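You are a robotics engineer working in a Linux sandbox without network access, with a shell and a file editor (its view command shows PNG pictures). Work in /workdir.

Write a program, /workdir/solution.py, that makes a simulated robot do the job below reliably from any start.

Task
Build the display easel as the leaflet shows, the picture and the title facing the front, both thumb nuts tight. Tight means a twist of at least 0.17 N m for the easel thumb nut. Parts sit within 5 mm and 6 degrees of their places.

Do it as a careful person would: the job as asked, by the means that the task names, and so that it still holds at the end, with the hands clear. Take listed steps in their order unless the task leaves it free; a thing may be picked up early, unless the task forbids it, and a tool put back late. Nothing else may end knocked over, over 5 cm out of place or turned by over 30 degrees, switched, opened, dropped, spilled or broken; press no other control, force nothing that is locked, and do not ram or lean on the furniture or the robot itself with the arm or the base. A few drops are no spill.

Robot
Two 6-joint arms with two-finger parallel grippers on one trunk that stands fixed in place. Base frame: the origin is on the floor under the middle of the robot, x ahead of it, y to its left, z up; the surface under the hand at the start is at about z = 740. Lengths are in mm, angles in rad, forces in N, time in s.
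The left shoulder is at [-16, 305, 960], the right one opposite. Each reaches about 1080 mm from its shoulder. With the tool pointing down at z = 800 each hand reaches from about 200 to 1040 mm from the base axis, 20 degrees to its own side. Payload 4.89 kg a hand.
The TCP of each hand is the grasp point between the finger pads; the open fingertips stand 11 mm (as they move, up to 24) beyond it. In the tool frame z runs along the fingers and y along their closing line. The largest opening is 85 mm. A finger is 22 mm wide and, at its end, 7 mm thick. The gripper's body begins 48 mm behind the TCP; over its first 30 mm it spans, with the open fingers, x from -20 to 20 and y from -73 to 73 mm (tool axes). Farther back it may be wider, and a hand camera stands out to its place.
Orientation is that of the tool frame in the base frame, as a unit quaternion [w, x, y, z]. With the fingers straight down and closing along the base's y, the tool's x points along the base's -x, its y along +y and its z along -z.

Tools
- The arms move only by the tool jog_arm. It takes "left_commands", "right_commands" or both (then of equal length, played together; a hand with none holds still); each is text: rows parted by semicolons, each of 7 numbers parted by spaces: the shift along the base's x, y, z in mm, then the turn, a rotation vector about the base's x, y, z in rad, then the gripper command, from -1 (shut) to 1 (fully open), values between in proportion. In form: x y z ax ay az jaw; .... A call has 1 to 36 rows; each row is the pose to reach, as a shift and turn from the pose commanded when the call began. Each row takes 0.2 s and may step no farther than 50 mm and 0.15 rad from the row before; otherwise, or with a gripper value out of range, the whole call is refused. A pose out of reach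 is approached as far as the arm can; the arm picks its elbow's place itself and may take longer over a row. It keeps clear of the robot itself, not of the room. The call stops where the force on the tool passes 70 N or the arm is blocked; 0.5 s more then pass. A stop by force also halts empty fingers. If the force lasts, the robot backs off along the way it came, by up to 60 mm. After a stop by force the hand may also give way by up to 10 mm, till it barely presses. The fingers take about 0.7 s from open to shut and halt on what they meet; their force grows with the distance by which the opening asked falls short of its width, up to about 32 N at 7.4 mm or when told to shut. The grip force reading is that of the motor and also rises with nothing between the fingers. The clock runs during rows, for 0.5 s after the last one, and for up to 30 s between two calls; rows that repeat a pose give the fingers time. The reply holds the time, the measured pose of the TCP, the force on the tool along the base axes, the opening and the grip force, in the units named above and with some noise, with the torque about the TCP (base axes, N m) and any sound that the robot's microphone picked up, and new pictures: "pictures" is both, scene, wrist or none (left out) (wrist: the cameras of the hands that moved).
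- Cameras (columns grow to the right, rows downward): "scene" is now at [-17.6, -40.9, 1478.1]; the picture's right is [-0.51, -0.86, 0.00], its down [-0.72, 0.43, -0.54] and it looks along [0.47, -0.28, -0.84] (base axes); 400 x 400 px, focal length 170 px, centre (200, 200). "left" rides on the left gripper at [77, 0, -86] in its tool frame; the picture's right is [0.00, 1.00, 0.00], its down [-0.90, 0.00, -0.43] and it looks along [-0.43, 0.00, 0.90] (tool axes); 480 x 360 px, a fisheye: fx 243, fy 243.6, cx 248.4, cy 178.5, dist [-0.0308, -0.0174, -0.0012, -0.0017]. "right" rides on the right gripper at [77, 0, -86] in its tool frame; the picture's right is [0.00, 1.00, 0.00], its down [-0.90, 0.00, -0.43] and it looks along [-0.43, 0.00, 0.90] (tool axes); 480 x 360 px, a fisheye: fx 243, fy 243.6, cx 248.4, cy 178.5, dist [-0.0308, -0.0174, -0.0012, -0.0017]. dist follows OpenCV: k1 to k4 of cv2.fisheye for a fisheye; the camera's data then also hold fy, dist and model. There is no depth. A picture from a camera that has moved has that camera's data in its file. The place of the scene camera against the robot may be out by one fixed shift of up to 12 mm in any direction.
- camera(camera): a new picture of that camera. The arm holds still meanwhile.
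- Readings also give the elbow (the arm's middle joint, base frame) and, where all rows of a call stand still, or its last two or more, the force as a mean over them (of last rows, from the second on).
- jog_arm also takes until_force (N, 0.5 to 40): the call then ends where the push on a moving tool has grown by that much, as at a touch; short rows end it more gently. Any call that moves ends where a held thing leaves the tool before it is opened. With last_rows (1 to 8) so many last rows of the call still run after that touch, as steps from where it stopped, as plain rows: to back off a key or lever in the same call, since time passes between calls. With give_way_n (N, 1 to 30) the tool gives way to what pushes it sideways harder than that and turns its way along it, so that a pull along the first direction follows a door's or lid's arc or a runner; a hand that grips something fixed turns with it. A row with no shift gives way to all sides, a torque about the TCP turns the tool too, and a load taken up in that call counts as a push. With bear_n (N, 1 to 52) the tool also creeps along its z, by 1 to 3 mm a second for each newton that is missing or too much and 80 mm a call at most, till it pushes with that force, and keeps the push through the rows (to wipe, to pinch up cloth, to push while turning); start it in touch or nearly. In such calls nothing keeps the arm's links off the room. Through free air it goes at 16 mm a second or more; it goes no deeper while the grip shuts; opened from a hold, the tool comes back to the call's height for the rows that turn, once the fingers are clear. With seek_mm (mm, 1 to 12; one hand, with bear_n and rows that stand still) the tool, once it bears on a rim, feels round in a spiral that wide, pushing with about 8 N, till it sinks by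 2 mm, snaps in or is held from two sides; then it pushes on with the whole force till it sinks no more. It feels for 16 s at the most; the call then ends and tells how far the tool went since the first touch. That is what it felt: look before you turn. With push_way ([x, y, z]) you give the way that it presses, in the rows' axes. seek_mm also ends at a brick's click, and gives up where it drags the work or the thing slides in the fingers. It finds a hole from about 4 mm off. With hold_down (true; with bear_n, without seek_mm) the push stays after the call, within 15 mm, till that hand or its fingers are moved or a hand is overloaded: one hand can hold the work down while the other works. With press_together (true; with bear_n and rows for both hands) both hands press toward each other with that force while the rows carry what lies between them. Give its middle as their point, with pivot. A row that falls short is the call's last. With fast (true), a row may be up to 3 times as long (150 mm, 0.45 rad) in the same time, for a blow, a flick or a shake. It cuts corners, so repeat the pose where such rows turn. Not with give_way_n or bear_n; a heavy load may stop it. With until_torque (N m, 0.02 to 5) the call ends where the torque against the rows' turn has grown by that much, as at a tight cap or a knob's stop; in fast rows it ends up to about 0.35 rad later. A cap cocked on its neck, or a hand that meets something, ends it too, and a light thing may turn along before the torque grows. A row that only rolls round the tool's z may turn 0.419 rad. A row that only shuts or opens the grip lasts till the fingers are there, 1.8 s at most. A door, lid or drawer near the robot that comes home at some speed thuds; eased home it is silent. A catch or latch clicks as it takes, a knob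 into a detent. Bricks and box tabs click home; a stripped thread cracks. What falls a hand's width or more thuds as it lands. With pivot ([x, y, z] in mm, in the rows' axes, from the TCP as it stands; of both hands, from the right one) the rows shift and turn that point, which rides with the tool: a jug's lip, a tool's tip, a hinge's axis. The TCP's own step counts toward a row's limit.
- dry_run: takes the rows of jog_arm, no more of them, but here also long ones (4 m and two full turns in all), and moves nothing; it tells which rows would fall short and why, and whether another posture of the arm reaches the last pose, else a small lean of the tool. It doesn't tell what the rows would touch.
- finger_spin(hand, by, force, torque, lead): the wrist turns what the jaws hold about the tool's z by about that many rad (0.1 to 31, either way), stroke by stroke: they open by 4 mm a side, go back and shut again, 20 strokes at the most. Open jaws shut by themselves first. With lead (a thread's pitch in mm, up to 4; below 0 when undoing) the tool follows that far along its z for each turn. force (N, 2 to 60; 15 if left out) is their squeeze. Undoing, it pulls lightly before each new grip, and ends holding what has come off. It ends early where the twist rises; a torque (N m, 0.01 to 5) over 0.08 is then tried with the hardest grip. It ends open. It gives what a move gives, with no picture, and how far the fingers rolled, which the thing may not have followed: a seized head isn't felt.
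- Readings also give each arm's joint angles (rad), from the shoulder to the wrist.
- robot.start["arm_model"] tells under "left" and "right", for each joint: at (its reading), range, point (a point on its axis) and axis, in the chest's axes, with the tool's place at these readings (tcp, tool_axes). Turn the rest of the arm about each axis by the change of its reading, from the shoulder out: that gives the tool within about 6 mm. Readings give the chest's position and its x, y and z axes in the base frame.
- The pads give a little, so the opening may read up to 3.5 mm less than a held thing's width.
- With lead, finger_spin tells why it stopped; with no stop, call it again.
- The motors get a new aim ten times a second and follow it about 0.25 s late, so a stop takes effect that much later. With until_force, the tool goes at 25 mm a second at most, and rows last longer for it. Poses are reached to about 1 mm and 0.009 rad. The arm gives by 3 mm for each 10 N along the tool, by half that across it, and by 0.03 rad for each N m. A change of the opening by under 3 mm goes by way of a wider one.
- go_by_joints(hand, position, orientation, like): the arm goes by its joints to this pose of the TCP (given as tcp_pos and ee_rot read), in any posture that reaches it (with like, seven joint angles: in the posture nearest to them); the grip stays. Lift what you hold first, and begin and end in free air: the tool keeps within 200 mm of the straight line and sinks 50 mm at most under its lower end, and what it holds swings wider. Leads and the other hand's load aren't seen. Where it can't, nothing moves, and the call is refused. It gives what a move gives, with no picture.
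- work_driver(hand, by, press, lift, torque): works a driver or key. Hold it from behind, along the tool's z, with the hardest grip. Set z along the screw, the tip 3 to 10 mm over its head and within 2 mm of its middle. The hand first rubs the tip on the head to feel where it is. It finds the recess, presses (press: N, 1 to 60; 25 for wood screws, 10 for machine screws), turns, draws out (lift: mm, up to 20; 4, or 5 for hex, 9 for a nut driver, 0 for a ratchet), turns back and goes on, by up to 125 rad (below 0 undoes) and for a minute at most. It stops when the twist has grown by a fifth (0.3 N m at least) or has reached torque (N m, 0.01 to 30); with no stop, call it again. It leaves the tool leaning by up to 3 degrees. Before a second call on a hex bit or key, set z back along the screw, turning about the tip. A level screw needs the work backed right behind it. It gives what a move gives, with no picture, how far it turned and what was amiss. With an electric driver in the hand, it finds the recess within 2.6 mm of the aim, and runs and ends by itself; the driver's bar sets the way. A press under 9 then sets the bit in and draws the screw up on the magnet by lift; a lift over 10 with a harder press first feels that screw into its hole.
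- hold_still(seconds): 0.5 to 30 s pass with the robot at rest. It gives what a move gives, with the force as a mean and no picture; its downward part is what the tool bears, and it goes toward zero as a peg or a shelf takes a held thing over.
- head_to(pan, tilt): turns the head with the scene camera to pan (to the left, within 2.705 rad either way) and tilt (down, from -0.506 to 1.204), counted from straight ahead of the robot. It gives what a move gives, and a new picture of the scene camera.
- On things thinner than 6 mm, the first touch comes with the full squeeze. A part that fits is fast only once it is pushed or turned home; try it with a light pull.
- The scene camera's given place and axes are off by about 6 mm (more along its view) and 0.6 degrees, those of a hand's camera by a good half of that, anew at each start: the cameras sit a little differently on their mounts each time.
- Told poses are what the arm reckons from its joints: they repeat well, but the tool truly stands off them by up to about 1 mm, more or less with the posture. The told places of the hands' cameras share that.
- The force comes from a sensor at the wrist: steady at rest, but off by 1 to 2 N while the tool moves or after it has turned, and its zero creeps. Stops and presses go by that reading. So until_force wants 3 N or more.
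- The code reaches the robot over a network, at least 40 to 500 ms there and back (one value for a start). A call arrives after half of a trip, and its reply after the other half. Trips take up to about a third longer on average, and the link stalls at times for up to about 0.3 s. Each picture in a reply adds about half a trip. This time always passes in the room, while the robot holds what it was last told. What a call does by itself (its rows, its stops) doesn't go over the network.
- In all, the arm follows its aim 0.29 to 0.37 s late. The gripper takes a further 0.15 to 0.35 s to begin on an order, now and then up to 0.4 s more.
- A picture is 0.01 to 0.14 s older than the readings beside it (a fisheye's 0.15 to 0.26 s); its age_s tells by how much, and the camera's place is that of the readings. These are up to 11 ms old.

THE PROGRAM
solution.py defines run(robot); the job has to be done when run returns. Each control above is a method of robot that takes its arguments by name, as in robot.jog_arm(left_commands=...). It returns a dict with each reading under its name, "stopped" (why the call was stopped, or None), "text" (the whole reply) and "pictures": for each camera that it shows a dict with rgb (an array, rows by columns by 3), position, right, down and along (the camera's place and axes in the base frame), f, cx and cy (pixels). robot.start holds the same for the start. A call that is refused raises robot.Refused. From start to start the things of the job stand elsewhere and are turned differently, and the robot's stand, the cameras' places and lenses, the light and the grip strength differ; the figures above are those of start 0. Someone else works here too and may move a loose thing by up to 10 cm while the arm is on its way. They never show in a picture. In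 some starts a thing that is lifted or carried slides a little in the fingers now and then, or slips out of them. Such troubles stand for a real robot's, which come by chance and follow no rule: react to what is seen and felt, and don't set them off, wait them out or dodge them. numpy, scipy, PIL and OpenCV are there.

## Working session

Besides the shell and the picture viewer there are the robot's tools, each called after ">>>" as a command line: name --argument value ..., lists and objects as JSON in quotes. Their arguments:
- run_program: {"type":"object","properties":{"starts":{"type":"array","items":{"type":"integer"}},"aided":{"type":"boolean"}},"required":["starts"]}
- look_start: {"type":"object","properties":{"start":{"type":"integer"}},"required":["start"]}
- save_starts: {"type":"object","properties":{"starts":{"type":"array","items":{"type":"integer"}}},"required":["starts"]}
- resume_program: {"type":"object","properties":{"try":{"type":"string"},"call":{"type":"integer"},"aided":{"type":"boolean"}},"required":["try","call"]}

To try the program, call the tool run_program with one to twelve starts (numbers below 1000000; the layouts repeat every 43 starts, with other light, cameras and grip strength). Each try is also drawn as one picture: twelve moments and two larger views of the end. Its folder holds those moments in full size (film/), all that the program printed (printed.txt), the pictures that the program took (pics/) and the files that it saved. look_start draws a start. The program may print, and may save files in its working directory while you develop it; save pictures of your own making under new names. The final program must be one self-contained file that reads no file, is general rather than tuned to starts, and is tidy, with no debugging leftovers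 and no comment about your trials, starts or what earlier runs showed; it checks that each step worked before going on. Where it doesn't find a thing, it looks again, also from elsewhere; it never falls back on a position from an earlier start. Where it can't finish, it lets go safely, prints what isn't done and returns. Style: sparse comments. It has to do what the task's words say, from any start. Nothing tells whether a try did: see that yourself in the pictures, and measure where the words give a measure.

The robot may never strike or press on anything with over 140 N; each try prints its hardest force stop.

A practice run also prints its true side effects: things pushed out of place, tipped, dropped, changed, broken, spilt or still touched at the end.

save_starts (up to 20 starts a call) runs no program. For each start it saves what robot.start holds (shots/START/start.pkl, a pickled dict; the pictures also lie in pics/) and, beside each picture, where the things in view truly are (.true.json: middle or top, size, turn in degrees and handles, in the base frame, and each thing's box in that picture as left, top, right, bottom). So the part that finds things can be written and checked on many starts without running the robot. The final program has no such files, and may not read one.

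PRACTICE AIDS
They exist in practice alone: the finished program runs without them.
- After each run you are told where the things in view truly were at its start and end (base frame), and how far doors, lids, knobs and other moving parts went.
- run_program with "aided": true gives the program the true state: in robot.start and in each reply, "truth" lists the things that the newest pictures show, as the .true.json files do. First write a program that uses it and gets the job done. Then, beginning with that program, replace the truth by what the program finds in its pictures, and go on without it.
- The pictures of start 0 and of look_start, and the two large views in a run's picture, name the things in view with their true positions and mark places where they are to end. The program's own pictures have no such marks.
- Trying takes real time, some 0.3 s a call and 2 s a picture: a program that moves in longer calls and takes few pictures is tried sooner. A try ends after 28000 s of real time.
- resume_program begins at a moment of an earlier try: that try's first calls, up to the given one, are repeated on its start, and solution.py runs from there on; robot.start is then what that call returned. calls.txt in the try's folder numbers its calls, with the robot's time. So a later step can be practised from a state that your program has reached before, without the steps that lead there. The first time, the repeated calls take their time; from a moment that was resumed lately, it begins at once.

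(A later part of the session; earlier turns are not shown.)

```bash
cd /workdir; cat src/f_cell.py src/d_motion.py
```

```text
# ---------------------------------------------------------------- the workplace

ROOM = Shape("wall and bench", 1).box((378, -2000, -740), (900, 2000, 2000)).box((-900, 295, -740), (900, 1500, 215))
ROOM.box((-110, 340, 0), (900, 1500, 420))
TRUNK = Shape("robot's trunk", 1).box((-135, -570, 0), (162, 570, 800)).box((-150, -60, 0), (-40, 60, 1650))
TRUNK.box((-150, -100, 1400), (30, 100, 1650))


class Cell:
    """The robot, and what is known of the things round it."""

    def __init__(self, robot):
        self.robot, self.reading = robot, robot.start
        self.arms = [Arm(self, "right"), Arm(self, "left")]
        self.fixed, self.loose, self.built = [], [], []
        self.table = self.leaflet = self.plinth = self.site = None
        self.fallen, self.surveys, self.troubles = set(), 0, 0
        self.chance = np.random.default_rng(0)

    @property
    def obstacles(self):
        return self.fixed + self.loose + self.built

    @property
    def held(self):
        return [arm.load for arm in self.arms if arm.load]

    def call(self, name, **arguments):
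        try:
            self.reading = getattr(self.robot, name)(**arguments)
        except self.robot.Refused as refusal:
            raise Trouble(f"{name} was refused: {refusal}")
        return self.reading

    def under(self, part):
        """What the part rests on."""
        foot = put(part.T, part.shape.corners)[:, 2].min()
        below = np.array([[*part.middle[:2], foot - 2]])
        return [self.table] + [b for b in self.loose + self.built if b is not part and gap_to([b], below, 0) < 0]

    def furnish(self, table, leaflet):
        self.table, self.leaflet = table, leaflet
        self.fixed = [table, leaflet, Body(ROOM, table.T), Body(TRUNK, np.eye(4))]

    def get_bearings(self):
        views = [View(self.reading["pictures"]["scene"], Camera(np.eye(4)))] + [arm.view() for arm in self.arms]
        for view in views[1:]:
            calibrate(view.camera, [view])
        table = find_table(views)
        self.furnish(table, find_leaflet(table, views))
        self.loose = [Body(Shape("anything", 1).box((-380, -300, 0), (380, 300, 120)), table.T)]
        views = views[1:] + self.overview()
        for arm in self.arms:
            calibrate(arm.camera, [v for v in views if v.camera is arm.camera])
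        slack = [10, 10, 0, 0, 0, 0.05]
        search(table, views, {0: (24, 3), 1: (9, 3), 5: (DEG, DEG / 2)}, slack, [self.leaflet])
        self.furnish(table, fit(self.leaflet, views, slack, pivot=turned(-LEAFLET_LEAN * X)))
        self.take_stock(views)
        true_up(views, [b for b in self.loose + self.built if b.shape is not STAND], self.loose + self.built)
        self.take_stock(views)

    def look_at(self, point, distances, leans=(0, 15, 30), front=None):
        """A picture of the point, as nearly from the first distance and lean as an arm can take it."""
        options = []
        front = heading(self.table.T if front is None else front) / DEG - 90
        for arm, far, lean, side in itertools.product(self.arms, distances, leans, (0, 30, -30, 60, -60, 90, -90)):
            T = pose(point) @ hand_turn(front + side, lean) @ pose(-MOUNT[:3, 3] - far * Z)
            cost = apart(arm.tool, T)[0] / 5 + abs(side) + 4 * abs(lean - leans[0]) + abs(far - distances[0])
            options.append((cost + 150 * bool(arm.load), arm, T))
        for _, arm, T in sorted(options, key=lambda o: o[0]):
            if arm.clearance(T, WIDE, load=arm.load) > 15 and arm.route(arm.tool, T, arm.opening, arm.load) is not None:
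                return arm.look_from(T, None if arm.load else WIDE)
        raise Trouble("no arm can look there")

    def overview(self):
        spots = (210, -50), (210, -230), (-30, -230), (-30, -50), (-260, -50), (-260, -230)
        self.surveys += 1
        shift = (0, 0, 0) if self.surveys % 2 else (25, 70, -40)
        views = []
        for x, y in spots:
            with contextlib.suppress(Trouble):
                views.append(self.look_at(put(self.table.T, np.add((x, y, 0), shift)), (320, 380, 440)))
        return views

    def survey(self, *points):
        """Looks over the table anew, also at these points, and closely at parts that may have tumbled."""
        def look(point, *how):
            with contextlib.suppress(Trouble):
                views.append(self.look_at(point, *how))

        views = []
        for point in points:
            look([*point[:2], TABLE_HEIGHT], (320, 380, 440))
        views += self.overview()
        self.take_stock(views)
        if self.plinth and any(self.missing(shape) for shape in self.fallen):
            for x in (170, 0, -170):
                look(put(self.plinth.T, (x, 70, 0)), (360, 420, 480, 540))
            self.take_stock(views)
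        for part, side in itertools.product([b for b in self.loose if b.shape in self.fallen], (-0.8, 0.8)):
            near = 170 + part.shape.length / 3
            look(part.middle, (near, near + 50, near + 110, near + 200), (35, 25, 10), self.table.T @ turned(side * Z))
            if part.shape is PICTURE and not lies_flat(PICTURE, part.T):
                look(part.middle + 110 * side * part.T[:3, 1], (260, 320, 400))
        if self.fallen:
            self.take_stock(views)

    def missing(self, shape):
        return KIT[shape] - sum(b.shape is shape for b in self.loose + self.built + self.held)

    def take_stock(self, views):
        """Finds every part that is neither built in nor held."""
        if len(self.built) < 2:
            self.built = find(PLINTH, 1, views, self.table, [self.leaflet]) or self.built
            self.plinth = self.built[0] if self.built else None
        self.loose = [b for b in self.loose if b.shape is STAND]
        for shape in KIT:
            known = [self.leaflet] + self.built + self.held
            known += [b for b in self.loose if b.shape is not STAND or shape is not PICTURE]
            if self.missing(shape):
                for part in find(shape, self.missing(shape), views, self.table, known, self.plinth, shape in self.fallen):
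                    self.add(part)
                    if shape in self.fallen: log('fallen', shape.name, part.middle, part.T[2, :3], '%.2f' % part.quality, err(self, part))  #D
        log('stock', stock(self))  #D

    def add(self, part):
        if part.shape is PICTURE and part.T[2, 2] > 0.9 and 3 < part.T[2, 3] - TABLE_HEIGHT < 10:
            self.loose = [b for b in self.loose if b.shape is not STAND] + [Body(STAND, levelled(PICTURE, part.T))]
        self.loose.append(part)

    def shift_easel(self, T):
        change = T @ inv(self.plinth.T)
        for body in self.built:
            body.T = change @ body.T

    def see_easel(self, views, load=None):
        """Moves all that is built to where the views show the plinth."""
        others = self.built[1:] + self.loose + ([load] if load else [])
        slack = [1.5, 1.5, 0.1, 0, 0, 0.005]
        seen = refit(Body(PLINTH, self.site), views, {0: (6, 2), 1: (6, 2)}, slack, others)
        if seen.match < 0.8 and seen.seen > 120:
            seen = refit(seen, views, {0: (30, 2), 1: (30, 2), 5: (4 * DEG, DEG)}, slack, others, doubt=0.12)
        log(' plinth', (inv(self.site) @ seen.T)[:3, 3], '%.2f %.2f %.0f' % (heading(inv(self.site) @ seen.T) / DEG, seen.match, seen.seen), err(self, seen))  #D
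        if seen.seen > 40 and (seen.match < 0.4 or apart(seen.T, self.site)[0] > 4.5):
            self.site = None
            raise Trouble("the plinth is not where it was")
        if seen.seen > 40:
            self.shift_easel(seen.T)

    def find_easel(self):
        """Measures where the plinth stands from two sides."""
        views = [self.look_at(put(self.plinth.T, (x, 0, 30)), (300, 360, 420), (30, 15, 40, 0)) for x in (70, -70)]
        others = self.built[1:] + self.loose
        seen = refit(self.plinth, views, {0: (34, 2), 1: (34, 2), 5: (8 * DEG, DEG)}, [3, 3, 0, 0, 0, 0.03], others)
        if seen.match < 0.5:
            seen = next(iter(find(PLINTH, 1, views, self.table, [self.leaflet])), None)
            if seen is None:
                raise Trouble("the plinth is not to be seen")
        log('site %.2f %.0f' % (seen.match, seen.seen), err(self, seen))  #D
        self.shift_easel(seen.T)
        self.site = seen.T

# ---------------------------------------------------------------- moving

UPPER_ARM, FOREARM, WRIST_SIDE, WRIST_OUT, HAND = 425.0, 392.0, 134.0, 100.0, 242.0
JOINT_RANGE = np.array([[-2.6, -1.3, 0.25, -1.9, 0.3, -3.0], [2.6, 1.9, 2.76, 1.9, 2.84, 3.0]])
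WIDE = 85.2


def hand_turn(side, lean):
    """A hand that points down, with its camera to that side and leaning so far toward it (both in degrees)."""
    return turned(side * DEG * Z) @ turned(lean * DEG * Y) @ turned(np.pi * X)


def jaw_for(opening):
    return min(1.0, opening / 42.5 - 1)


def balls(low, high, radius, margin):
    """Spheres that fill a box, as rows of middle, radius and the gap that each must keep."""
    axes = [np.linspace(a + radius, b - radius, 2 + int((b - a - 2 * radius) / (1.9 * radius)))
            if b - a > 2.2 * radius else [(a + b) / 2] for a, b in zip(low, high)]
    return np.array([(*p, radius + margin) for p in itertools.product(*axes)])


def finger_balls(opening):
    y, z = opening / 2, tip_reach(opening)
    one = np.vstack([balls((-11, y, z - 38), (11, y + 7.5, z), 3.75, 0.5),
                     balls((-7, y + 2, z - 42), (7, y + 13.5, z - 6), 5.75, 0.5),
                     [(x, y + d, z - h, 0.5) for x in (-11, 11) for d in (0, 7.5) for h in (0, 5, 10, 16)]])
    return np.vstack([one, one * [1, -1, 1, 1]])


def hand_balls(opening):
    y, z = opening / 2, tip_reach(opening)
    knee = gripper_knee(opening)
    links = [((y + 25, z - 51), knee, 7), ((y + 7, z - 46), (13, -77), 11), (knee, (28, -84), 7)]
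    one = np.array([(x, *p, 10) for a, b, half in links for p in np.linspace(a, b, 4) for x in (-half, half)])
    rim = [(30 * np.cos(a), 30 * np.sin(a), -108, 11) for a in np.arange(12) * np.pi / 6]
    trunk = [(0, 0, -h, 44) for h in range(135, 270, 32)]
    camera = [(82, -6, -99, 20), (82, 6, -99, 20), (62, 0, -109, 9), (48, 0, -115, 9)]
    return np.vstack([one, one * [1, -1, 1, 1], rim, trunk, camera,
                      balls((-20, -36, -100), (20, 36, -50), 12, 2), balls((-54, -16, -123), (-28, 16, -81), 7, 1)])


def body_balls(body):
    out = np.vstack([balls(low, high, max(4, (high - low).min() / 2), 0.5) for low, high in body.shape.boxes])
    return np.column_stack([put(body.T, out[:, :3]), out[:, 3]])


def gap_to(bodies, middles, radii):
    """The least gap between spheres and bodies; gaps over 40 count as 40."""
    least = 40.0
    radii = np.broadcast_to(radii, middles.shape[:-1]).ravel()
    middles = middles.reshape(-1, 3)
    for body in bodies:
        near = middles[:, 2] - radii < put(body.T, body.shape.corners)[:, 2].max() + least
        if near.any():
            local = (middles[near] - body.T[:3, 3]) @ body.T[:3, :3]
            for low, high in body.shape.boxes:
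                out = np.maximum(low - local, local - high)
                least = min(least, (norm(np.maximum(out, 0)) + np.minimum(out.max(1), 0) - radii[near]).min())
    return least


class Arm:
    """One arm. Its angles here: azimuth, shoulder, elbow, wrist pitch, wrist swing and tool roll."""

    def __init__(self, cell, name):
        self.cell, self.name, self.side = cell, name, 1 if name == "left" else -1
        start = cell.reading
        self.base = np.add(start["chest position"], start["arm_model"][name]["point"][0])
        self.camera = Camera(MOUNT)
        self.aim, self.jaw, self.load = self.tool, 1.0, None
        self.rest = self.joints(np.array([[0.6 if self.side > 0 else -0.8, -0.5, 1.6, 0, np.pi / 2, 0]]))[-1][0]

    @property
    def tool(self):
        w, x, y, z = self.cell.reading[self.name + "_ee_rot"]
        return pose(self.cell.reading[self.name + "_tcp_pos"], Rotation.from_quat([x, y, z, w]).as_rotvec())

    @property
    def opening(self):
        return self.cell.reading[self.name + "_grip_width"]

    @property
    def other(self):
        return next(a for a in self.cell.arms if a is not self)

    def joints(self, q):
        """Elbow, wrist, the normal of the arm's plane, the wrist's axis and the tool poses at the angles q."""
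        azimuth, shoulder, elbow, pitch, swing, roll = q.T[..., None]
        out = np.cos(azimuth) * X + np.sin(azimuth) * Y
        inward = self.side * np.cross(out, Z)
        upper, fore, axis, down = (np.sin(a) * out + np.cos(a) * Z
                                   for a in (shoulder, shoulder + elbow, pitch + np.pi / 2, pitch + np.pi))
        knee = self.base + UPPER_ARM * upper
        wrist = knee + FOREARM * fore
        z = np.sin(swing) * down + np.cos(swing) * inward
        x = -np.cos(roll) * axis - np.sin(roll) * np.cross(z, axis)
        T = np.tile(np.eye(4), (len(q), 1, 1))
        T[:, :3] = np.stack([x, np.cross(z, x), z, wrist + WRIST_SIDE * inward + WRIST_OUT * axis + HAND * z], -1)
        return knee, wrist, inward, axis, T

    def solve(self, poses):
        """The angles for these tool poses."""
        T = np.reshape(poses, (-1, 4, 4))
        x, z = T[:, :3, 0], T[:, :3, 2]
        w = T[:, :3, 3] - HAND * z - self.base
        azimuth = np.arctan2(w[:, 1], w[:, 0]) + self.side * np.arcsin(np.minimum(WRIST_SIDE / norm(w[:, :2]), 1))
        out = np.cos(azimuth)[:, None] * X + np.sin(azimuth)[:, None] * Y
        inward = self.side * np.cross(out, Z)
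        axis = self.side * unit(np.cross(inward, z))
        w = w - WRIST_OUT * axis
        far, up = (w * out).sum(1), w[:, 2]
        elbow = np.arccos(np.clip((far ** 2 + up ** 2 - UPPER_ARM ** 2 - FOREARM ** 2) / (2 * UPPER_ARM * FOREARM), -1, 1))
        shoulder = np.arctan2(far, up) - np.arctan2(FOREARM * np.sin(elbow), UPPER_ARM + FOREARM * np.cos(elbow))
        return np.column_stack([azimuth, shoulder, elbow, np.arctan2(-axis[:, 2], (axis * out).sum(1)),
                                np.arccos(np.clip((z * inward).sum(1), -1, 1)),
                                np.arctan2(-(x * np.cross(z, axis)).sum(1), -(x * axis).sum(1))])

    def link_balls(self, q):
        knee, wrist, inward, axis, _ = self.joints(q)
        base = self.base + 0 * knee
        bones = [(base - 140 * Z, base + 15 * Z, 64, 3), (base + 60 * inward, base + 158 * inward, 62, 3),
                 (base + 138 * inward, knee + 138 * inward, 53, 9), (knee + 27 * inward, knee + 147 * inward, 58, 3),
                 (knee + 7 * inward, wrist + 7 * inward, 63, 10), (wrist - 13 * inward, wrist + 127 * inward, 50, 4),
                 (wrist + WRIST_SIDE * inward - 20 * axis, wrist + WRIST_SIDE * inward + 105 * axis, 47, 4)]
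        middles = np.concatenate([np.linspace(a, b, n, axis=1) for a, b, _, n in bones], 1)
        return middles, np.concatenate([[r] * n for _, _, r, n in bones])

    def whole(self, T):
        """Coarse spheres round the links and the hand."""
        middles, radii = self.link_balls(self.solve(T))
        hand = put(np.reshape(T, (-1, 4, 4)), [(0, 0, -200), (0, 0, -140), (0, 0, -70), (0, 0, -15), (82, 0, -99)])
        return np.concatenate([middles, hand], 1), np.r_[radii, 48, 55, 75, 60, 28]

    def gap_to_arm(self, poses, other_at):
        (mine, r1), (theirs, r2) = self.whole(poses), self.other.whole(other_at)
        return (norm(mine[:, :, None] - theirs[0]) - r1[:, None] - r2).min() - 25

    def clearance(self, poses, opening, ignore=(), load=None, near=(), other_at=None):
        """The least room to spare over these tool poses. The fingers may touch the bodies in near."""
        T = np.reshape(poses, (-1, 4, 4))
        q = self.solve(T)
        if len(q) > 1 and abs(np.diff(q, axis=0)).max() > 2:
            return -999.0
        stretch = UPPER_ARM * np.sin(q[:, 1]) + FOREARM * np.sin(q[:, 1] + q[:, 2])
        least = min(400 * np.minimum(q - JOINT_RANGE[0], JOINT_RANGE[1] - q).min(), stretch.min() - 110)
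        if least < -40:
            return least
        things = [b for b in self.cell.obstacles if b not in ignore]
        middles, radii = self.link_balls(q)
        least = min(least, gap_to(self.cell.obstacles, middles[:, 6:], radii[6:] + 8))
        pieces = [(hand_balls(opening), things), (finger_balls(opening), [b for b in things if b not in near])]
        for piece, bodies in pieces + ([(body_balls(load), pieces[1][1])] if load else []):
            if least > -40:
                least = min(least, gap_to(bodies, put(T, piece[:, :3]), piece[:, 3]))
        if least > -40:
            mine, radii = self.whole(T)
            own = norm(mine[:, -9:, None] - mine[:, None, :15]) - radii[-9:, None] - radii[:15]
            least = min(least, own.min() - 5, self.gap_to_arm(T, self.other.rest if other_at is None else other_at))
        return least

    def sweep(self, A, B):
        """Tool poses from A to B with all joints turning evenly."""
        q = self.solve([A, B])
        count = 2 + int(max(abs(q[1] - q[0]).max() / 0.08, apart(A, B)[0] / 15))
        return self.joints(np.linspace(q[0], q[1], count))[-1]

    def route(self, A, B, opening, load=None, ignore=(), other_at=None):
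        """A free way from A to B, as a list of tool poses, or None."""
        def room(poses):
            return self.clearance(poses, opening, ignore, load, other_at=other_at)

        here, there = min(room(A), 10) - 1, min(room(B), 10) - 1
        if there < -1.5:
            return None
        need = min(here, there)
        shifts = [self.cell.table.T[:3, :3] @ (x, y, up) for up in (0, 30, 70, 120, 180, 250, 330)
                  for x, y in ((0, 0), (0, -70), (0, -150), (-30, 0))]
        ends = [[(norm(s), pose(s) @ T) for s in shifts] for T in (A, B)]
        ways = sorted(itertools.product(range(len(shifts)), repeat=2),
                      key=lambda w: ends[0][w[0]][0] + ends[1][w[1]][0]
                      + norm(ends[0][w[0]][1][:3, 3] - ends[1][w[1]][1][:3, 3]))
        known, trees = {}, [[A[None]], [B[None]]]
        for way in ways:
            for end, (T, least) in enumerate(((A, here), (B, there))):
                if (end, way[end]) not in known:
                    P = ends[end][way[end]][1]
                    known[end, way[end]] = room(P) if room(lines(T, P)) >= least else -999
                    trees[end] += [lines(T, P)] * bool(known[end, way[end]] >= 8)
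            P, Q = ends[0][way[0]][1], ends[1][way[1]][1]
            wanted = need if apart(A, B)[0] < 90 and not any(way) else 8
            if min(known[0, way[0]], known[1, way[1]]) >= wanted:
                across = self.sweep(P, Q)
                if room(across[::4]) >= wanted and room(across) >= wanted:
                    return np.concatenate([lines(A, P), across, lines(Q, B)])
        return self.detour(trees, room, need)

    def detour(self, trees, room, need):
        """Grows two trees of ways by random steps till they can be joined. Near their roots less room will do."""
        def free(poses):
            out = poses[np.min([norm(poses[:, :3, 3] - tree[0][0, :3, 3]) for tree in trees], 0) > 50]
            return (not len(out) or room(out[::-4]) >= 8 and room(out) >= 8) and room(poses) >= need

        chance = self.cell.chance
        for k in range(300):
            way = trees[k % 2][chance.integers(len(trees[k % 2]))]
            onward = self.sweep(way[-1], self.joints(self.solve(way[-1]) + chance.normal(0, 0.25, 6))[-1][0])
            if free(onward):
                trees[k % 2].append(np.concatenate([way, onward]))
                mate = min(trees[1 - k % 2], key=lambda w: norm(w[-1, :3, 3] - onward[-1, :3, 3]) + 10 * len(w))
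                first, last = (mate, trees[1][-1]) if k % 2 else (trees[0][-1], mate)
                if free(self.sweep(first[-1], last[-1])):
                    return np.concatenate([first, self.sweep(first[-1], last[-1]), last[::-1]])
        return None

    def commands(self, T):
        rows = np.column_stack([T[:, :3, 3] - self.aim[:3, 3], rotvec(T @ inv(self.aim)), np.full(len(T), self.jaw)])
        return {self.name + "_commands": "; ".join(" ".join(f"{v:.4f}" for v in row) for row in rows)}

    def jog(self, poses, **options):
        """One call through these commanded poses."""
        T = np.reshape(poses, (-1, 4, 4))
        reply = self.cell.call("jog_arm", **self.commands(T), **options)
        short = "out of reach" in reply["text"]
        self.aim = self.tool if reply["stopped"] or short or "bear_n" in options else T[-1]
        if self.load and reply["stopped"] and "force" not in reply["stopped"] and "bear_n" not in options:
            note(self, 'STOP')  #D
            self.cell.call("hold_still", seconds=1)
        if self.load and self.opening < self.load.width - 5:
            lost, self.load = self.load, None
            raise Slip(lost.shape, put(self.tool, lost.middle))
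        if short or (reply["stopped"] and not {"until_force", "until_torque", "bear_n"} & set(options)):
            raise Trouble(reply["stopped"] or "a pose was out of reach")
        return reply

    def follow(self, poses, pace, **options):
        """Goes along the poses at about pace mm a row, easing in and out."""
        T = np.concatenate([[self.aim], np.reshape(poses, (-1, 4, 4))])
        effort = np.maximum(norm(np.diff(T[:, :3, 3], axis=0)) / pace,
                            norm(rotvec(T[1:] @ inv(T[:-1]))) / min(0.135, pace / 250)) + 1e-6
        marks = np.r_[0, np.cumsum(effort)]
        steps = np.r_[0.3, 0.7, np.ones(max(0, int(marks[-1]) - 1)), 0.7, 0.3] if marks[-1] > 0.5 else np.ones(1)
        at = np.interp(np.cumsum(steps) / steps.sum() * marks[-1], marks, np.arange(len(T)))
        index = np.minimum(at.astype(int), len(T) - 2)
        rows = [blend(T[i], T[i + 1], [a - i])[0] for i, a in zip(index, at)]
        rows += [T[-1]] * (3 if "pictures" in options else 1)
        pieces = np.array_split(rows, 1 + (len(rows) - 1) // 22)
        for piece in pieces[:-1]:
            self.jog(piece)
        return self.jog(pieces[-1], **options)

    def go(self, target, opening=None, **options):
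        """Goes to the pose by a free way; with an opening, the empty fingers take it where there is room."""
        narrow, wide = sorted((self.opening, opening or self.opening))
        way = self.route(self.tool, target, narrow, self.load)
        if way is None:
            raise Trouble(f"no free way for the {self.name} arm")
        if self.gap_to_arm(way, self.other.tool) < 25:
            self.other.park()
        cramped = wide - narrow > 3 and self.clearance(way, wide) < 5
        if cramped and opening == wide:
            self.follow(way[1:], 46)
            return self.set_opening(opening, **options)
        if cramped:
            self.set_opening(opening)
        if opening:
            self.jaw = jaw_for(opening)
        return self.follow(way[1:], 32 if self.load else 46, **options)

    def go_past(self, target):
        """Goes to the pose while the other arm stays where it is."""
        way = self.route(self.tool, target, self.opening, self.load, other_at=self.other.tool)
        if way is None:
            raise Trouble(f"no free way for the {self.name} arm past the other")
        self.follow(way[1:], 46)

    def park(self):
        if apart(self.tool, self.rest)[0] > 20:
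            self.go_past(self.rest)

    def set_opening(self, opening, **options):
        self.jaw = jaw_for(opening)
        return self.jog([self.aim] * 3, **options)

    def settle(self, target):
        """Trims the aim till the tool stands at the target, as nearly as its joints allow."""
        for _ in range(3):
            shift, turn = apart(self.tool, target)
            if shift < 0.7 and turn < 0.008:
                return
            self.jog(blend(self.aim, target @ inv(self.tool) @ self.aim, [1 - 0.3 / max(shift, 1)] * 2))

    def reach(self, shift, force, pace=3.0, **options):
        """Moves straight till it is there or meets something; returns how much of the way is left."""
        start, length = self.tool[:3, 3], norm(shift)
        count = int(np.clip(length / pace + 1, 2, 35))
        self.jog(blend(self.aim, pose(shift) @ self.aim, np.arange(1, count + 1) / count), until_force=force, **options)
        return length - (self.tool[:3, 3] - start) @ unit(shift)

    def lower(self, target):
        """Goes straight to the pose, but back again if it meets something."""
        start = self.aim
        if self.jog(blend(start, target, np.r_[np.linspace(0.1, 1, 10), 1]), until_force=8)["stopped"]:
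            self.follow([start], 16)
            raise Bump("the hand met something on its way down")

    def view(self):
        """The newest picture of this hand."""
        view = View(self.cell.reading["pictures"][self.name], self.camera, self.opening)
        view.tool[:3, 3] = self.tool[:3, 3]
        return view

    def look_from(self, target, opening=None):
        self.go(target, opening, pictures="wrist")
        return self.view()
```

```bash
cd /workdir; ls runs | tail -12; grep -nE "TROUBLE|SLID|SLIP|STOP|FORCED|fallen|turn_over|stand_up|rearr|missed" runs/028_start119/log.txt | cut -c1-200 | tail -50; cat dev/lib.py; cat dev/t_plan.py
```

```text
027_start32
027_start7
028_start118
028_start119
028_start120
028_start121
028_start122
028_start123
028_start124
028_start125
028_start126
028_start127
215:turn_over thumb nut left [ 0.  0. -1.] [ 0.  1. -0.] [53.  17.8  5.4]
218: missed 0.25219826459181194 11.895403025882684
219:TROUBLE the fingers missed the thumb nut #424
220:fallen thumb nut [714.8   5.4 746.8] [-0.  0. -1.] 0.67 true[-0.3 -0.6 -0.2] y-69 t180
222:fallen thumb nut [715.1   5.8 747.1] [ 0.  0. -1.] 0.73 true[-0.3 -0.1  0.1] y-69 t180
225:turn_over thumb nut left [ 0.  0. -1.] [ 0.  1. -0.] [ 35.4 -35.3   5.3]
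228: missed 0.0 3.0
229:TROUBLE the fingers missed the thumb nut #446
230:fallen thumb nut [722.   11.9 746.8] [ 0.  0. -1.] 0.69 true[-0.8 -0.8 -0.2] y-70 t180
232:fallen thumb nut [722.3  12.2 747.1] [ 0. -0. -1.] 0.74 true[-0.8 -0.4  0.1] y-70 t180
235:turn_over thumb nut left [ 0. -0. -1.] [ 0.  1. -0.] [ 35.4 -35.3   5.2]
238: missed 0.3333333332222222 3.0
239:TROUBLE the fingers missed the thumb nut #466
240:fallen thumb nut [727.2  18.  746.9] [-0.  0. -1.] 0.67 true[-0.8 -0.6 -0.1] y-83 t180
242:fallen thumb nut [727.5  18.6 747.1] [-0. -0. -1.] 0.73 true[-0.6  0.   0.1] y-83 t180
245:turn_over thumb nut left [-0. -0. -1.] [ 0.  1. -0.] [ 17.8 -53.    5.2]
247:TROUBLE stopped in row 3 (left hand): the held thing left the tool; the commanded pose is now the measured one #486
248:fallen thumb nut [737.6  26.6 746.9] [ 0.  0. -1.] 0.70 true[ 0.  -0.6 -0.1] y89 t180
250:fallen thumb nut [737.7  26.7 747. ] [ 0.  0. -1.] 0.73 true[ 0.1 -0.4  0. ] y89 t180
253:rearrange thumb nut right carry [ 17.7 -17.7  -0. ] [ 0. -0. -0.]
257:turn_over thumb nut left [ 0.  0. -1.] [ 0.  1. -0.] [ 17.7 -17.7   5.3]
260: missed 0.828145607601149 16.095005165944663
261:TROUBLE the fingers missed the thumb nut #520
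262:fallen thumb nut [758.5  10.8 746.9] [-0. -0. -1.] 0.68 true[-0.5 -1.2 -0.1] y77 t180
264:fallen thumb nut [758.8  11.3 747.1] [-0. -0. -1.] 0.74 true[-0.4 -0.6  0.1] y77 t180
267:turn_over thumb nut left [-0. -0. -1.] [ 0.  1. -0.] [ 17.7 -17.7   5.3]
270: missed 0.3351872234723942 14.917036359163639
271:TROUBLE the fingers missed the thumb nut #539
272:fallen thumb nut [762.7  14.1 746.8] [-0.  0. -1.] 0.66 
274:fallen thumb nut [763.   14.4 747. ] [-0. -0. -1.] 0.71 
277:turn_over thumb nut left [-0. -0. -1.] [ 0.  1. -0.] [-0.   0.   5.3]
280: missed 0.4210733349419867 14.249299354008194
281:TROUBLE the fingers missed the thumb nut #558
282:fallen thumb nut [766.1  16.9 746.9] [-0.  0. -1.] 0.69 
284:fallen thumb nut [766.3  17.4 747. ] [-0. -0. -1.] 0.74 
287:turn_over thumb nut left [-0. -0. -1.] [ 0.  1. -0.] [-0.   0.   5.3]
290: missed 0.28009222900662323 14.281010272603176
291:TROUBLE the fingers missed the thumb nut #577
292:fallen thumb nut [770.9  20.2 746.8] [-0.  0. -1.] 0.67 true[-0.5 -0.6 -0.2] y79 t180
294:fallen thumb nut [771.1  20.4 746.9] [-0. -0. -1.] 0.73 true[-0.5 -0.4 -0.1] y79 t180
297:turn_over thumb nut left [-0. -0. -1.] [ 0.  1. -0.] [-0.   0.   5.4]
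300: missed 0.1682485744470607 11.887173525271383
301:TROUBLE the fingers missed the thumb nut #599
302:fallen thumb nut [774.9  22.3 746.9] [-0. -0. -1.] 0.68 
304:fallen thumb nut [775.4  22.6 747. ] [-0.  0. -1.] 0.73 
307:turn_over thumb nut left [-0.  0. -1.] [ 0. -1. -0.] [-0.   0.   5.3]
311:turn_over thumb nut left [-0. -1. -0.] [-0.  -0.4  0.9] [-35.3 -35.4  -3.2]
315:rearrange thumb nut right carry [-123.7  -17.9   -0. ] [ 0. -0. -0.]
318: STOP #642 r [737.5 -14.5 800. ] w 0.0 F [0.1, -0.1, 0.1] M [0.0, -0.01, 0.01] stopped in row 8 (right hand): the held thing left the tool; the commanded pose is now the measured one
319:TROUBLE the thumb nut slipped out of the fingers #643
import glob,sys,pickle,os
sys.path.insert(0,'/workdir/dev')
for _f in sorted(glob.glob('/workdir/src/[a-y]_*.py')): exec(compile(open(_f).read(),_f,'exec'))
from mont import mont
log=lambda *a:None;err=note=stock=keep=log;LOG=[];HELD=[]
np.set_printoptions(suppress=True,precision=2,linewidth=160)
NAMES={'weighted easel plinth':PLINTH,'easel post':POST,'tusk peg':PEG,'thick washer':WASHER,'wide picture ledge':LEDGE,'display picture':PICTURE,'clamp bar':CLAMP,'head rail':RAIL,'sloped title block':TITLE,'easel thumb nut':NUT,'grooved picture block':STAND}
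def draw(view,bodies,k=3,others=(),crop=None,mask=False):
    im=(255*(view.data['rgb'][...,::-1]/255.)**.75).astype(np.uint8)
    if mask: im[~view.clear,0]=160
    im=cv2.resize(im,None,fx=k,fy=k,interpolation=cv2.INTER_CUBIC);U=[]
    for b in bodies:
        o=Outline(b,view,list(others)+list(bodies))
        for u in o.uv:
            x,y=((u+.5)*k).astype(int); im[y:y+(2 if k>2 else 1),x:x+(2 if k>2 else 1)]=(0,255,0)
        U.append(o.uv)
    if crop and len(U[0]):
        c=np.clip((U[0].mean(0)*k).astype(int),crop,[im.shape[1]-crop,im.shape[0]-crop]); im=im[c[1]-crop:c[1]+crop,c[0]-crop:c[0]+crop]
    return im
def start(s): return pickle.load(open(f'/workdir/shots/{s}/start.pkl','rb'))
def backproject(view,uv):
    d=view.data;x=(uv[0]-d['cx'])/d['f'];y=(uv[1]-d['cy'])/d['fy'];r=np.hypot(x,y);t=r;k=d['dist']
    for _ in range(20): t=r/(1+k[0]*t**2+k[1]*t**4+k[2]*t**6+k[3]*t**8)
    return view.eye[:3,:3]@np.array([x/r*np.sin(t),y/r*np.sin(t),np.cos(t)])
def tcp(r,h):
    q=r[h+'_ee_rot'];return pose(r[h+'_tcp_pos'],Rotation.from_quat(q[1:]+q[:1]).as_rotvec())
def load(run):
    st,L=pickle.load(open(glob.glob(f'/workdir/runs/{run:03d}_*/log.pkl')[0],'rb'))[:2]
    cams={h:Camera(MOUNT) for h in('right','left')};V={}
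    for k,r in enumerate([st]+[l[2] for l in L]):
        for h in cams:
            if h in (r.get('pictures') or {}):
                v=View(r['pictures'][h],cams[h],r[h+'_grip_width']);v.tool[:3,3]=r[h+'_tcp_pos'];v.hand=h;v.reply=r;V[k if k else h]=v
    if 'left' in V and 'right' in V:
        for h in cams: calibrate(cams[h],[V[h]])
        find_table([View(st['pictures']['scene'],Camera(np.eye(4))),V['right'],V['left']])
        for h in cams: calibrate(cams[h],[v for v in list(V.values())[:8] if v.hand==h and v.opening>84])
    return st,L,V
def load(run,s=None):
    st,L,S,H=pickle.load(open(glob.glob(f'/workdir/runs/{run:03d}_start{"*" if s is None else s}/log.pkl')[0],'rb'))
    cams={h:Camera(MOUNT) for h in('right','left')};V={}
    for c,a in zip(cams.values(),list(S.values())[0]['arms']): c.mount,c.gain=a[2:]
    for k,r in enumerate([st]+[l[2] for l in L]):
        for h in cams:
            if h in (r.get('pictures') or {}) and h+'_tcp_pos' in r:
                v=View(r['pictures'][h],cams[h],r[h+'_grip_width']);v.tool[:3,3]=r[h+'_tcp_pos'];v.hand=h;v.reply=r;V[k if k else h]=v
    return L,V,S,H
BY={x.name:x for x in NAMES.values()}
def cell_at(run,s,call):
    st,L,S,H=pickle.load(open(f'/workdir/runs/{run:03d}_start{s}/log.pkl','rb'))
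    class R:
        start=st
        class Refused(Exception): pass
    c=Cell(R);x=[v for v in S.values() if v['call']<=call][-1];c.reading=L[call-1][2]
    c.furnish(Body(TABLE,x['table']@pose(10*X*(run<24))),Body(LEAFLET,x['leaflet']))
    c.loose=[Body(BY[n],T) for n,T in x['loose']];c.built=[Body(BY[n],T) for n,T in x['built']];c.plinth=c.built[0];c.site=x['site']
    for a,v in zip(c.arms,x['arms']): a.aim,a.jaw,a.camera.mount,a.camera.gain=v;a.aim=a.tool
    return c
def top(c,extra=()):
    im=np.full((640,800,3),255,np.uint8);B=inv(c.table.T)
    for b in [c.table,c.leaflet]+c.loose+c.built+list(extra):
        for so in b.shape.solids:
            p=put(B@b.T,so)[:,:2]*[1,-1]+[400,320];cv2.polylines(im,[cv2.convexHull(p.astype(np.int32))],True,(0,0,255) if b in extra else (0,0,0),1)
        cv2.putText(im,b.shape.name[:5],tuple((put(B,b.middle)[:2]*[1,-1]+[385,320]).astype(int).tolist()),0,.4,(255,0,0))
    return im
"""python3 t_plan.py RUN START CALL NVIEWS SHAPE : stock from the views after CALL, then the kinematic job"""
import lib;_refit=lib.refit
from fake2 import *
import fake2,lib
run,s,k,n=map(int,sys.argv[1:5]);shape=BY[sys.argv[5]]
L,V,S,H=load(run,s);c=cell_at(run,s,k);c.reading=dict(c.reading);c.fallen={shape};W['drop']=[]
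_stub=lib.refit;lib.refit=_refit;ns={};exec(open('../src/f_cell.py').read(),vars(lib),ns)
ns['Cell'].take_stock(c,[v for kk,v in V.items() if not isinstance(kk,str) and k<kk][:n])
print([(b.middle,b.T[2,:3],b.quality) for b in c.loose if b.shape is shape]);cv2.imwrite('../tmp/a.png',top(c))
lib.refit=_stub
for a in c.arms: a.jaw=1
job=next(j for j in jobs_for(c) if j[0].endswith(shape.name));t=time.time()
_lg=lib.log
def lg(*a):
    _lg(*a)
    if a[0] in('rearrange','turn_over','stand_up','TROUBLE'): print(*a,'%.0fs'%(time.time()-t),flush=True)
    if c.troubles>2: sys.exit()
lib.log=lg
persist(c,*job);print('OK')
```

```bash
cd /workdir; cat src/b_shapes.py; cat dev/hook.py dev/x3.py dev/x5.py
```

```text
# ---------------------------------------------------------------- the kit

def rectangle(length, width, x=0.0, y=0.0):
    return np.array([[1, -1], [1, 1], [-1, 1], [-1, -1]]) * [length / 2, width / 2] + [x, y]


def circle(diameter, x=0.0, sides=32):
    a = np.arange(sides) * 2 * np.pi / sides
    return np.column_stack([np.cos(a), np.sin(a)]) * diameter / 2 / np.cos(np.pi / sides) + [x, 0]


class Shape:
    """A part's edges, as samples to be matched in pictures, and the boxes that it fills."""

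    def __init__(self, name, spacing):
        self.name, self.spacing = name, spacing
        self.samples = np.zeros((0, 16))
        self.solids, self.boxes, self.grips, self.likenesses = [], [], [], [np.eye(4)]
        self.tops = [Z, -Z, X, -X, Y, -Y]

    def edge(self, a, b, face1, face2, width1=99, width2=99, smooth=False):
        a, b = np.array(a, float), np.array(b, float)
        length = norm(b - a)
        trim = min(0.25 * length, 0.6 * self.spacing)
        count = max(1, round((length - 2 * trim) / self.spacing))
        along = trim + (np.arange(count) + 0.5) / count * (length - 2 * trim)
        rest = np.r_[unit(b - a), unit(face1), unit(face2), width1, width2, smooth, length / count]
        rows = np.column_stack([a + along[:, None] * unit(b - a), np.tile(rest, (count, 1))])
        self.samples = np.vstack([self.samples, rows])
        return self

    def prism(self, outline, low, high, place=np.eye(4), ends=(True, True)):
        ring = np.column_stack([outline, np.zeros(len(outline))])
        sides = np.roll(ring, -1, 0) - ring
        faces, up = unit(np.cross(sides, Z)) @ place[:3, :3].T, place[:3, 2]
        foot, top = put(place, ring + low * Z), put(place, ring + high * Z)
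        smooth = len(ring) > 8
        widths = np.full(len(ring), 99.0) if smooth else norm(sides)
        for i in range(len(ring)):
            j = (i + 1) % len(ring)
            across = np.ptp(top @ faces[i])
            self.edge(foot[i], top[i], faces[i - 1], faces[i], widths[i - 1], widths[i], smooth)
            if ends[0]:
                self.edge(foot[i], foot[j], -up, faces[i], across, high - low)
            if ends[1]:
                self.edge(top[i], top[j], up, faces[i], across, high - low)
        return self.solid(np.vstack([foot, top]))

    def hole(self, outline, level, place=np.eye(4), side=1, across=None):
        rim = put(place, np.column_stack([outline, np.full(len(outline), level)]))
        face, across = side * place[:3, 2], across or np.ptp(outline, axis=0).min()
        for a, b in zip(rim, np.roll(rim, -1, 0)):
            self.edge(a, b, face, face, across, across)
        return self

    def box(self, low, high):
        return self.solid(np.array(list(itertools.product(*zip(low, high))), float))

    def solid(self, points):
        self.solids.append(points)
        self.boxes.append((points.min(0), points.max(0)))
        self.vertices = np.vstack(self.solids)
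        self.low, self.high = self.vertices.min(0), self.vertices.max(0)
        self.middle, self.length = (self.low + self.high) / 2, max(self.high - self.low)
        self.corners = np.array([c for b in self.boxes for c in itertools.product(*zip(*b))])
        return self


# Each part's frame is as it sits in the easel: origin at its foot, x to the right, y to the back.
SPAN, POST_Y, RECESS_Y = 88.0, 10.0, -36.0
SOCKET_DEPTH, RECESS_DEPTH, GROOVE_DEPTH, CLAMP_GROOVE_DEPTH = 24.0, 4.0, 6.0, 6.0
SLOT, SHOULDER, STUD_TIP, THREAD, PITCH = 52.0, 209.0, 237.0, 6.2, 1.0
FROM_FRONT, FROM_SIDE = frame((0, 0, 0), X, -Y), frame((0, 0, 0), Y, X)

PLINTH = Shape("plinth", 2.5).prism(rectangle(230, 110), 0, 30).hole(rectangle(66, 20, 0, RECESS_Y), 30)
LEDGE = Shape("ledge", 2.5).prism(rectangle(216, 44), 0, 16).hole(rectangle(142, 18), 16)
CLAMP = Shape("clamp bar", 2.5).prism(rectangle(208, 30), 0, 16).hole(rectangle(142, 18), 0, side=-1)
RAIL = Shape("head rail", 2.5).prism(rectangle(208, 24), 0, 12)
for _x in (-SPAN, SPAN):
    PLINTH.hole(rectangle(16.6, 16.6, _x, POST_Y), 30)
    for _bar, _rim in ((LEDGE, rectangle(17.6, 17.6, _x)), (CLAMP, rectangle(17.6, 17.6, _x)),
                       (RAIL, circle(8, _x, 16))):
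        _bar.hole(_rim, _bar.high[2]).hole(_rim, 0, side=-1)

POST = Shape("post", 2.0).prism(rectangle(16, 16), 2.5, SHOULDER - 2.5)
POST.prism(circle(6, sides=24), SHOULDER, STUD_TIP, ends=(False, True))
for _side in (1, -1):
    POST.hole(rectangle(6.6, 10.6, 0, SLOT), 8 * _side, FROM_FRONT, _side)

PEG = Shape("peg", 1.2).prism(rectangle(20, 18, 0, -9), 0, 10)
PEG.prism(rectangle(6, 24, 0, 12), 0, 10).box((-1.5, 24, 2), (1.5, 28, 8))
for _a, _b in itertools.pairwise([(3, 24, 10), (1.5, 28, 8), (-1.5, 28, 8), (-3, 24, 10)]):
    PEG.edge(_a, _b, Y + 1.5 * Z, Y + 1.5 * Z)
PICTURE = Shape("picture", 3.0).prism(rectangle(140, 16), 0, 100)
for _side in (1, -1):
    PICTURE.hole(rectangle(130, 90, 0, 50), 8 * _side, FROM_FRONT, _side, 12)
WASHER = Shape("washer", 1.5).prism(circle(22), 0, 6).hole(circle(6.4, sides=16), 6)
WASHER.hole(circle(6.4, sides=16), 0, side=-1)
NUT = Shape("thumb nut", 1.5).prism(circle(24.5), 4, 14).hole(circle(6, sides=16), 14)
NUT.prism(circle(13, sides=24), 0, 4, ends=(True, False)).hole(circle(6, sides=16), 0, side=-1)
TITLE = Shape("title block", 1.5).prism(
    np.array([[9, 0], [9, 20], [3, 20], [-9, 6], [-9, 0]]), -32, 32, FROM_SIDE)
TITLE.tops.append(unit((0, 14, -12)))
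STAND = Shape("picture block", 3.0).prism(rectangle(100, 50), 0, 18)
TABLE = Shape("table", 8.0).box((-380, -300, -40), (380, 300, 0))
for _a, _b in itertools.pairwise([(-350, -300, 0), (380, -300, 0), (380, 300, 0), (-350, 300, 0)]):
    TABLE.edge(_a, _b, Z, Z)
LEAFLET = Shape("leaflet", 6.0).hole(rectangle(420, 297, 0, 148.5), 0).box((-214, 0, -110), (214, 301, 4))
LEAFLET_LEAN = 62 * DEG
KIT = {PLINTH: 1, PICTURE: 1, LEDGE: 1, POST: 2, CLAMP: 1, RAIL: 1, TITLE: 1, NUT: 2, PEG: 2, WASHER: 2}

# The outline of the open gripper in its own camera; one half, in the tool frame.
GRIPPER = Shape("gripper", 1.0)
for _edge in np.array([[10.27, -48.66, 8.90, 9.72, -42.95, 9.39], [6.82, -42.6, 10.85, -3.92, -42.6, 10.79],
                       [-10.53, -42.6, 3.92, -10.57, -42.6, -24.79], [7.02, -56.06, -3.08, 7.21, -56.0, -22.08],
                       [12.93, -32.97, -44.68, 13.56, -22.85, -56.57], [17.1, -39.89, -55.16, 16.71, -31.4, -65.22],
                       [11.42, -74.4, -42.67, 10.9, -73.0, -57.85], [25.18, -10.36, -56.36, 24.01, -5.92, -55.76],
                       [28.25, -4.23, -58.33, 25.32, -0.36, -57.95], [7.26, -66.89, -33.38, 7.21, -61.4, -31.32]]):
    for _side in (1, -1):
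        GRIPPER.edge(_edge[:3] * [1, _side, 1], _edge[3:] * [1, _side, 1], X, -X)

import pickle
np.set_printoptions(suppress=True,precision=1,linewidth=160)
NAMES={'weighted easel plinth':PLINTH,'easel post':POST,'tusk peg':PEG,'thick washer':WASHER,'wide picture ledge':LEDGE,'display picture':PICTURE,'clamp bar':CLAMP,'head rail':RAIL,'sloped title block':TITLE,'easel thumb nut':NUT,'grooved picture block':STAND}
def truth_bodies(T):
    B=[]
    for t in T:
        s=NAMES.get(t['name'])
        if s is None: continue
        R=turned(Z*t['yaw']*DEG)
        if s is POST and t['tilt']>45: R=R@turned(-X*np.pi/2)
        B.append(Body(s,pose(t['centre'])@R@pose(-s.middle)))
    return B
SF=open('stream.pkl','w+b');LOG=[];STATES={};LF=open('log.txt','w')
def log(*a): print(*a,file=LF,flush=True)
_call=Cell.call
def call(self,name,**kw):
    if self.reading['time_s']>CAP: raise SystemExit('time cap')
    r=_call(self,name,**kw);LOG.append(None);pickle.dump((name,kw,r),SF);return r
Cell.call=call
def err(cell,b):
    c=[t for t in cell.reading.get('truth') or [] if NAMES.get(t['name']) is b.shape]
    if not c: return ''
    t=min(c,key=lambda t:norm(t['centre']-b.middle))
    return f"true{b.T[:3,:3].T@(t['centre']-b.middle)} y{wrap(t['yaw']-heading(b.T)/DEG,180):.0f} t{t['tilt']}"
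def note(arm,tag):
    r=arm.cell.reading;log(' '+tag,'#%d'%len(LOG),arm.name[0],arm.tool[:3,3],'w',arm.opening,'F',r[arm.name+'_ft_force'],'M',r[arm.name+'_moment'],*[l.replace("the force on the tool changed by as much as was asked; the commanded pose now lies on the row's line, as far along as the tool got",'touch') for l in r['text'].split('\n') if not l.startswith(('left_','right_','left j','right j','chest','head','time'))])
HELD=[]
def keep(cell,k,name=''):
    log('==',k,name,'call',len(LOG),'t',cell.reading['time_s'])
    STATES[k]=dict(call=len(LOG),site=cell.site,table=cell.table.T,leaflet=cell.leaflet.T,loose=[(b.shape.name,b.T) for b in cell.loose],built=[(b.shape.name,b.T) for b in cell.built],arms=[(a.aim,a.jaw,a.camera.mount,a.camera.gain) for a in cell.arms])
def restore(cell,s):
    by={x.name:x for x in NAMES.values()}
    cell.furnish(Body(TABLE,s['table']),Body(LEAFLET,s['leaflet']))
    cell.loose=[Body(by[n],T) for n,T in s['loose']];cell.built=[Body(by[n],T) for n,T in s['built']];cell.plinth=cell.built[0];cell.site=s['site']
    for a,v in zip(cell.arms,s['arms']): a.aim,a.jaw,a.camera.mount,a.camera.gain=v
    LOG.extend([('old',{},{})]*s['call'])
def stock(cell):
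    B=truth_bodies(cell.reading.get('truth') or []);K=cell.loose+cell.built
    ok=lambda f,b: f.shape is b.shape and norm(f.middle-b.middle)<6 and (f.shape in(WASHER,NUT,STAND) or min(apart(f.T@S,b.T)[1] for S in f.shape.likenesses)<.15)
    return len(K),'MISS',[b.shape.name for b in B if not any(ok(f,b) for f in K)],'FALSE',[(f.shape.name,f.middle) for f in K if B and not any(ok(f,b) for b in B)]
import os
log('cwd',os.getcwd())
_run=run;_clear=stand_clear
def stand_clear(cell):
    keep(cell,14,'end');_clear(cell)
def run(robot):
  try:
    if not RESUME: return _run(robot)
    cell=Cell(robot);first=RESUME[1];restore(cell,pickle.load(open(RESUME[0]+'/log.pkl','rb'))[2][first])
    for k,(name,job) in list(enumerate(jobs_for(cell)[2:]))[first:LAST+1]:
        keep(cell,k,name);persist(cell,name,job)
    stand_clear(cell)
  except Stuck as e: log('GIVE UP',e)
  finally:
    SF.seek(0);pickle.dump((robot.start,[l or pickle.load(SF) for l in LOG],STATES,HELD),open('log.pkl','wb'));os.remove('stream.pkl')
START=int(os.getcwd().split('start')[1].split('_')[0]);DROP=list(DROPS.get(START,()));_pick=pick;DR=np.random.default_rng(START)
def pick(cell,part,hold):
    _pick(cell,part,hold);a=hold.arm
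    if part.shape in DROP and hold.grip in part.shape.grips:
        DROP.remove(part.shape);w=a.load.width
        T=raised(a.aim,DR.uniform(20,110))@turned(DR.normal(0,.25,3)*[1,.5,0])
        with contextlib.suppress(Trouble): a.go(T)
        p=put(a.tool,a.load.middle);a.load=None;a.set_opening(w+25);log('FORCED',part.shape.name,p);raise Slip(part.shape,p)
if DROP: tighten=lambda *a:True
def pick(cell,part,hold):
    _pick(cell,part,hold);a=hold.arm
    if part.shape in DROP and hold.grip in part.shape.grips and NOW[0] and NOW[0].shape is part.shape and (KIT[part.shape]==1 or NOW[0].name[0]=='l' or DR.random()<.5):
        DROP.remove(part.shape);w=a.load.width;s=NOW[0]
        way=a.route(a.tool,cell.plinth.T@s.seat@pose(-(s.travel+28)*s.way)@inv(a.load.T),a.opening,a.load)
        k=max(2,int(len(way)*DR.uniform(0.1,.9)));a.other.park();a.follow(way[1:k],32)
        a.load=None;a.jaw=jaw_for(w+25);a.follow(way[k:k+4],32)
        p=a.tool[:3,3];log('FORCED',part.shape.name,p,put(inv(cell.plinth.T),p));raise Slip(part.shape,p)
NOW=[None];_adv=advance
def advance(cell,steps,step):
    NOW[0]=step;return _adv(cell,steps,step)
```

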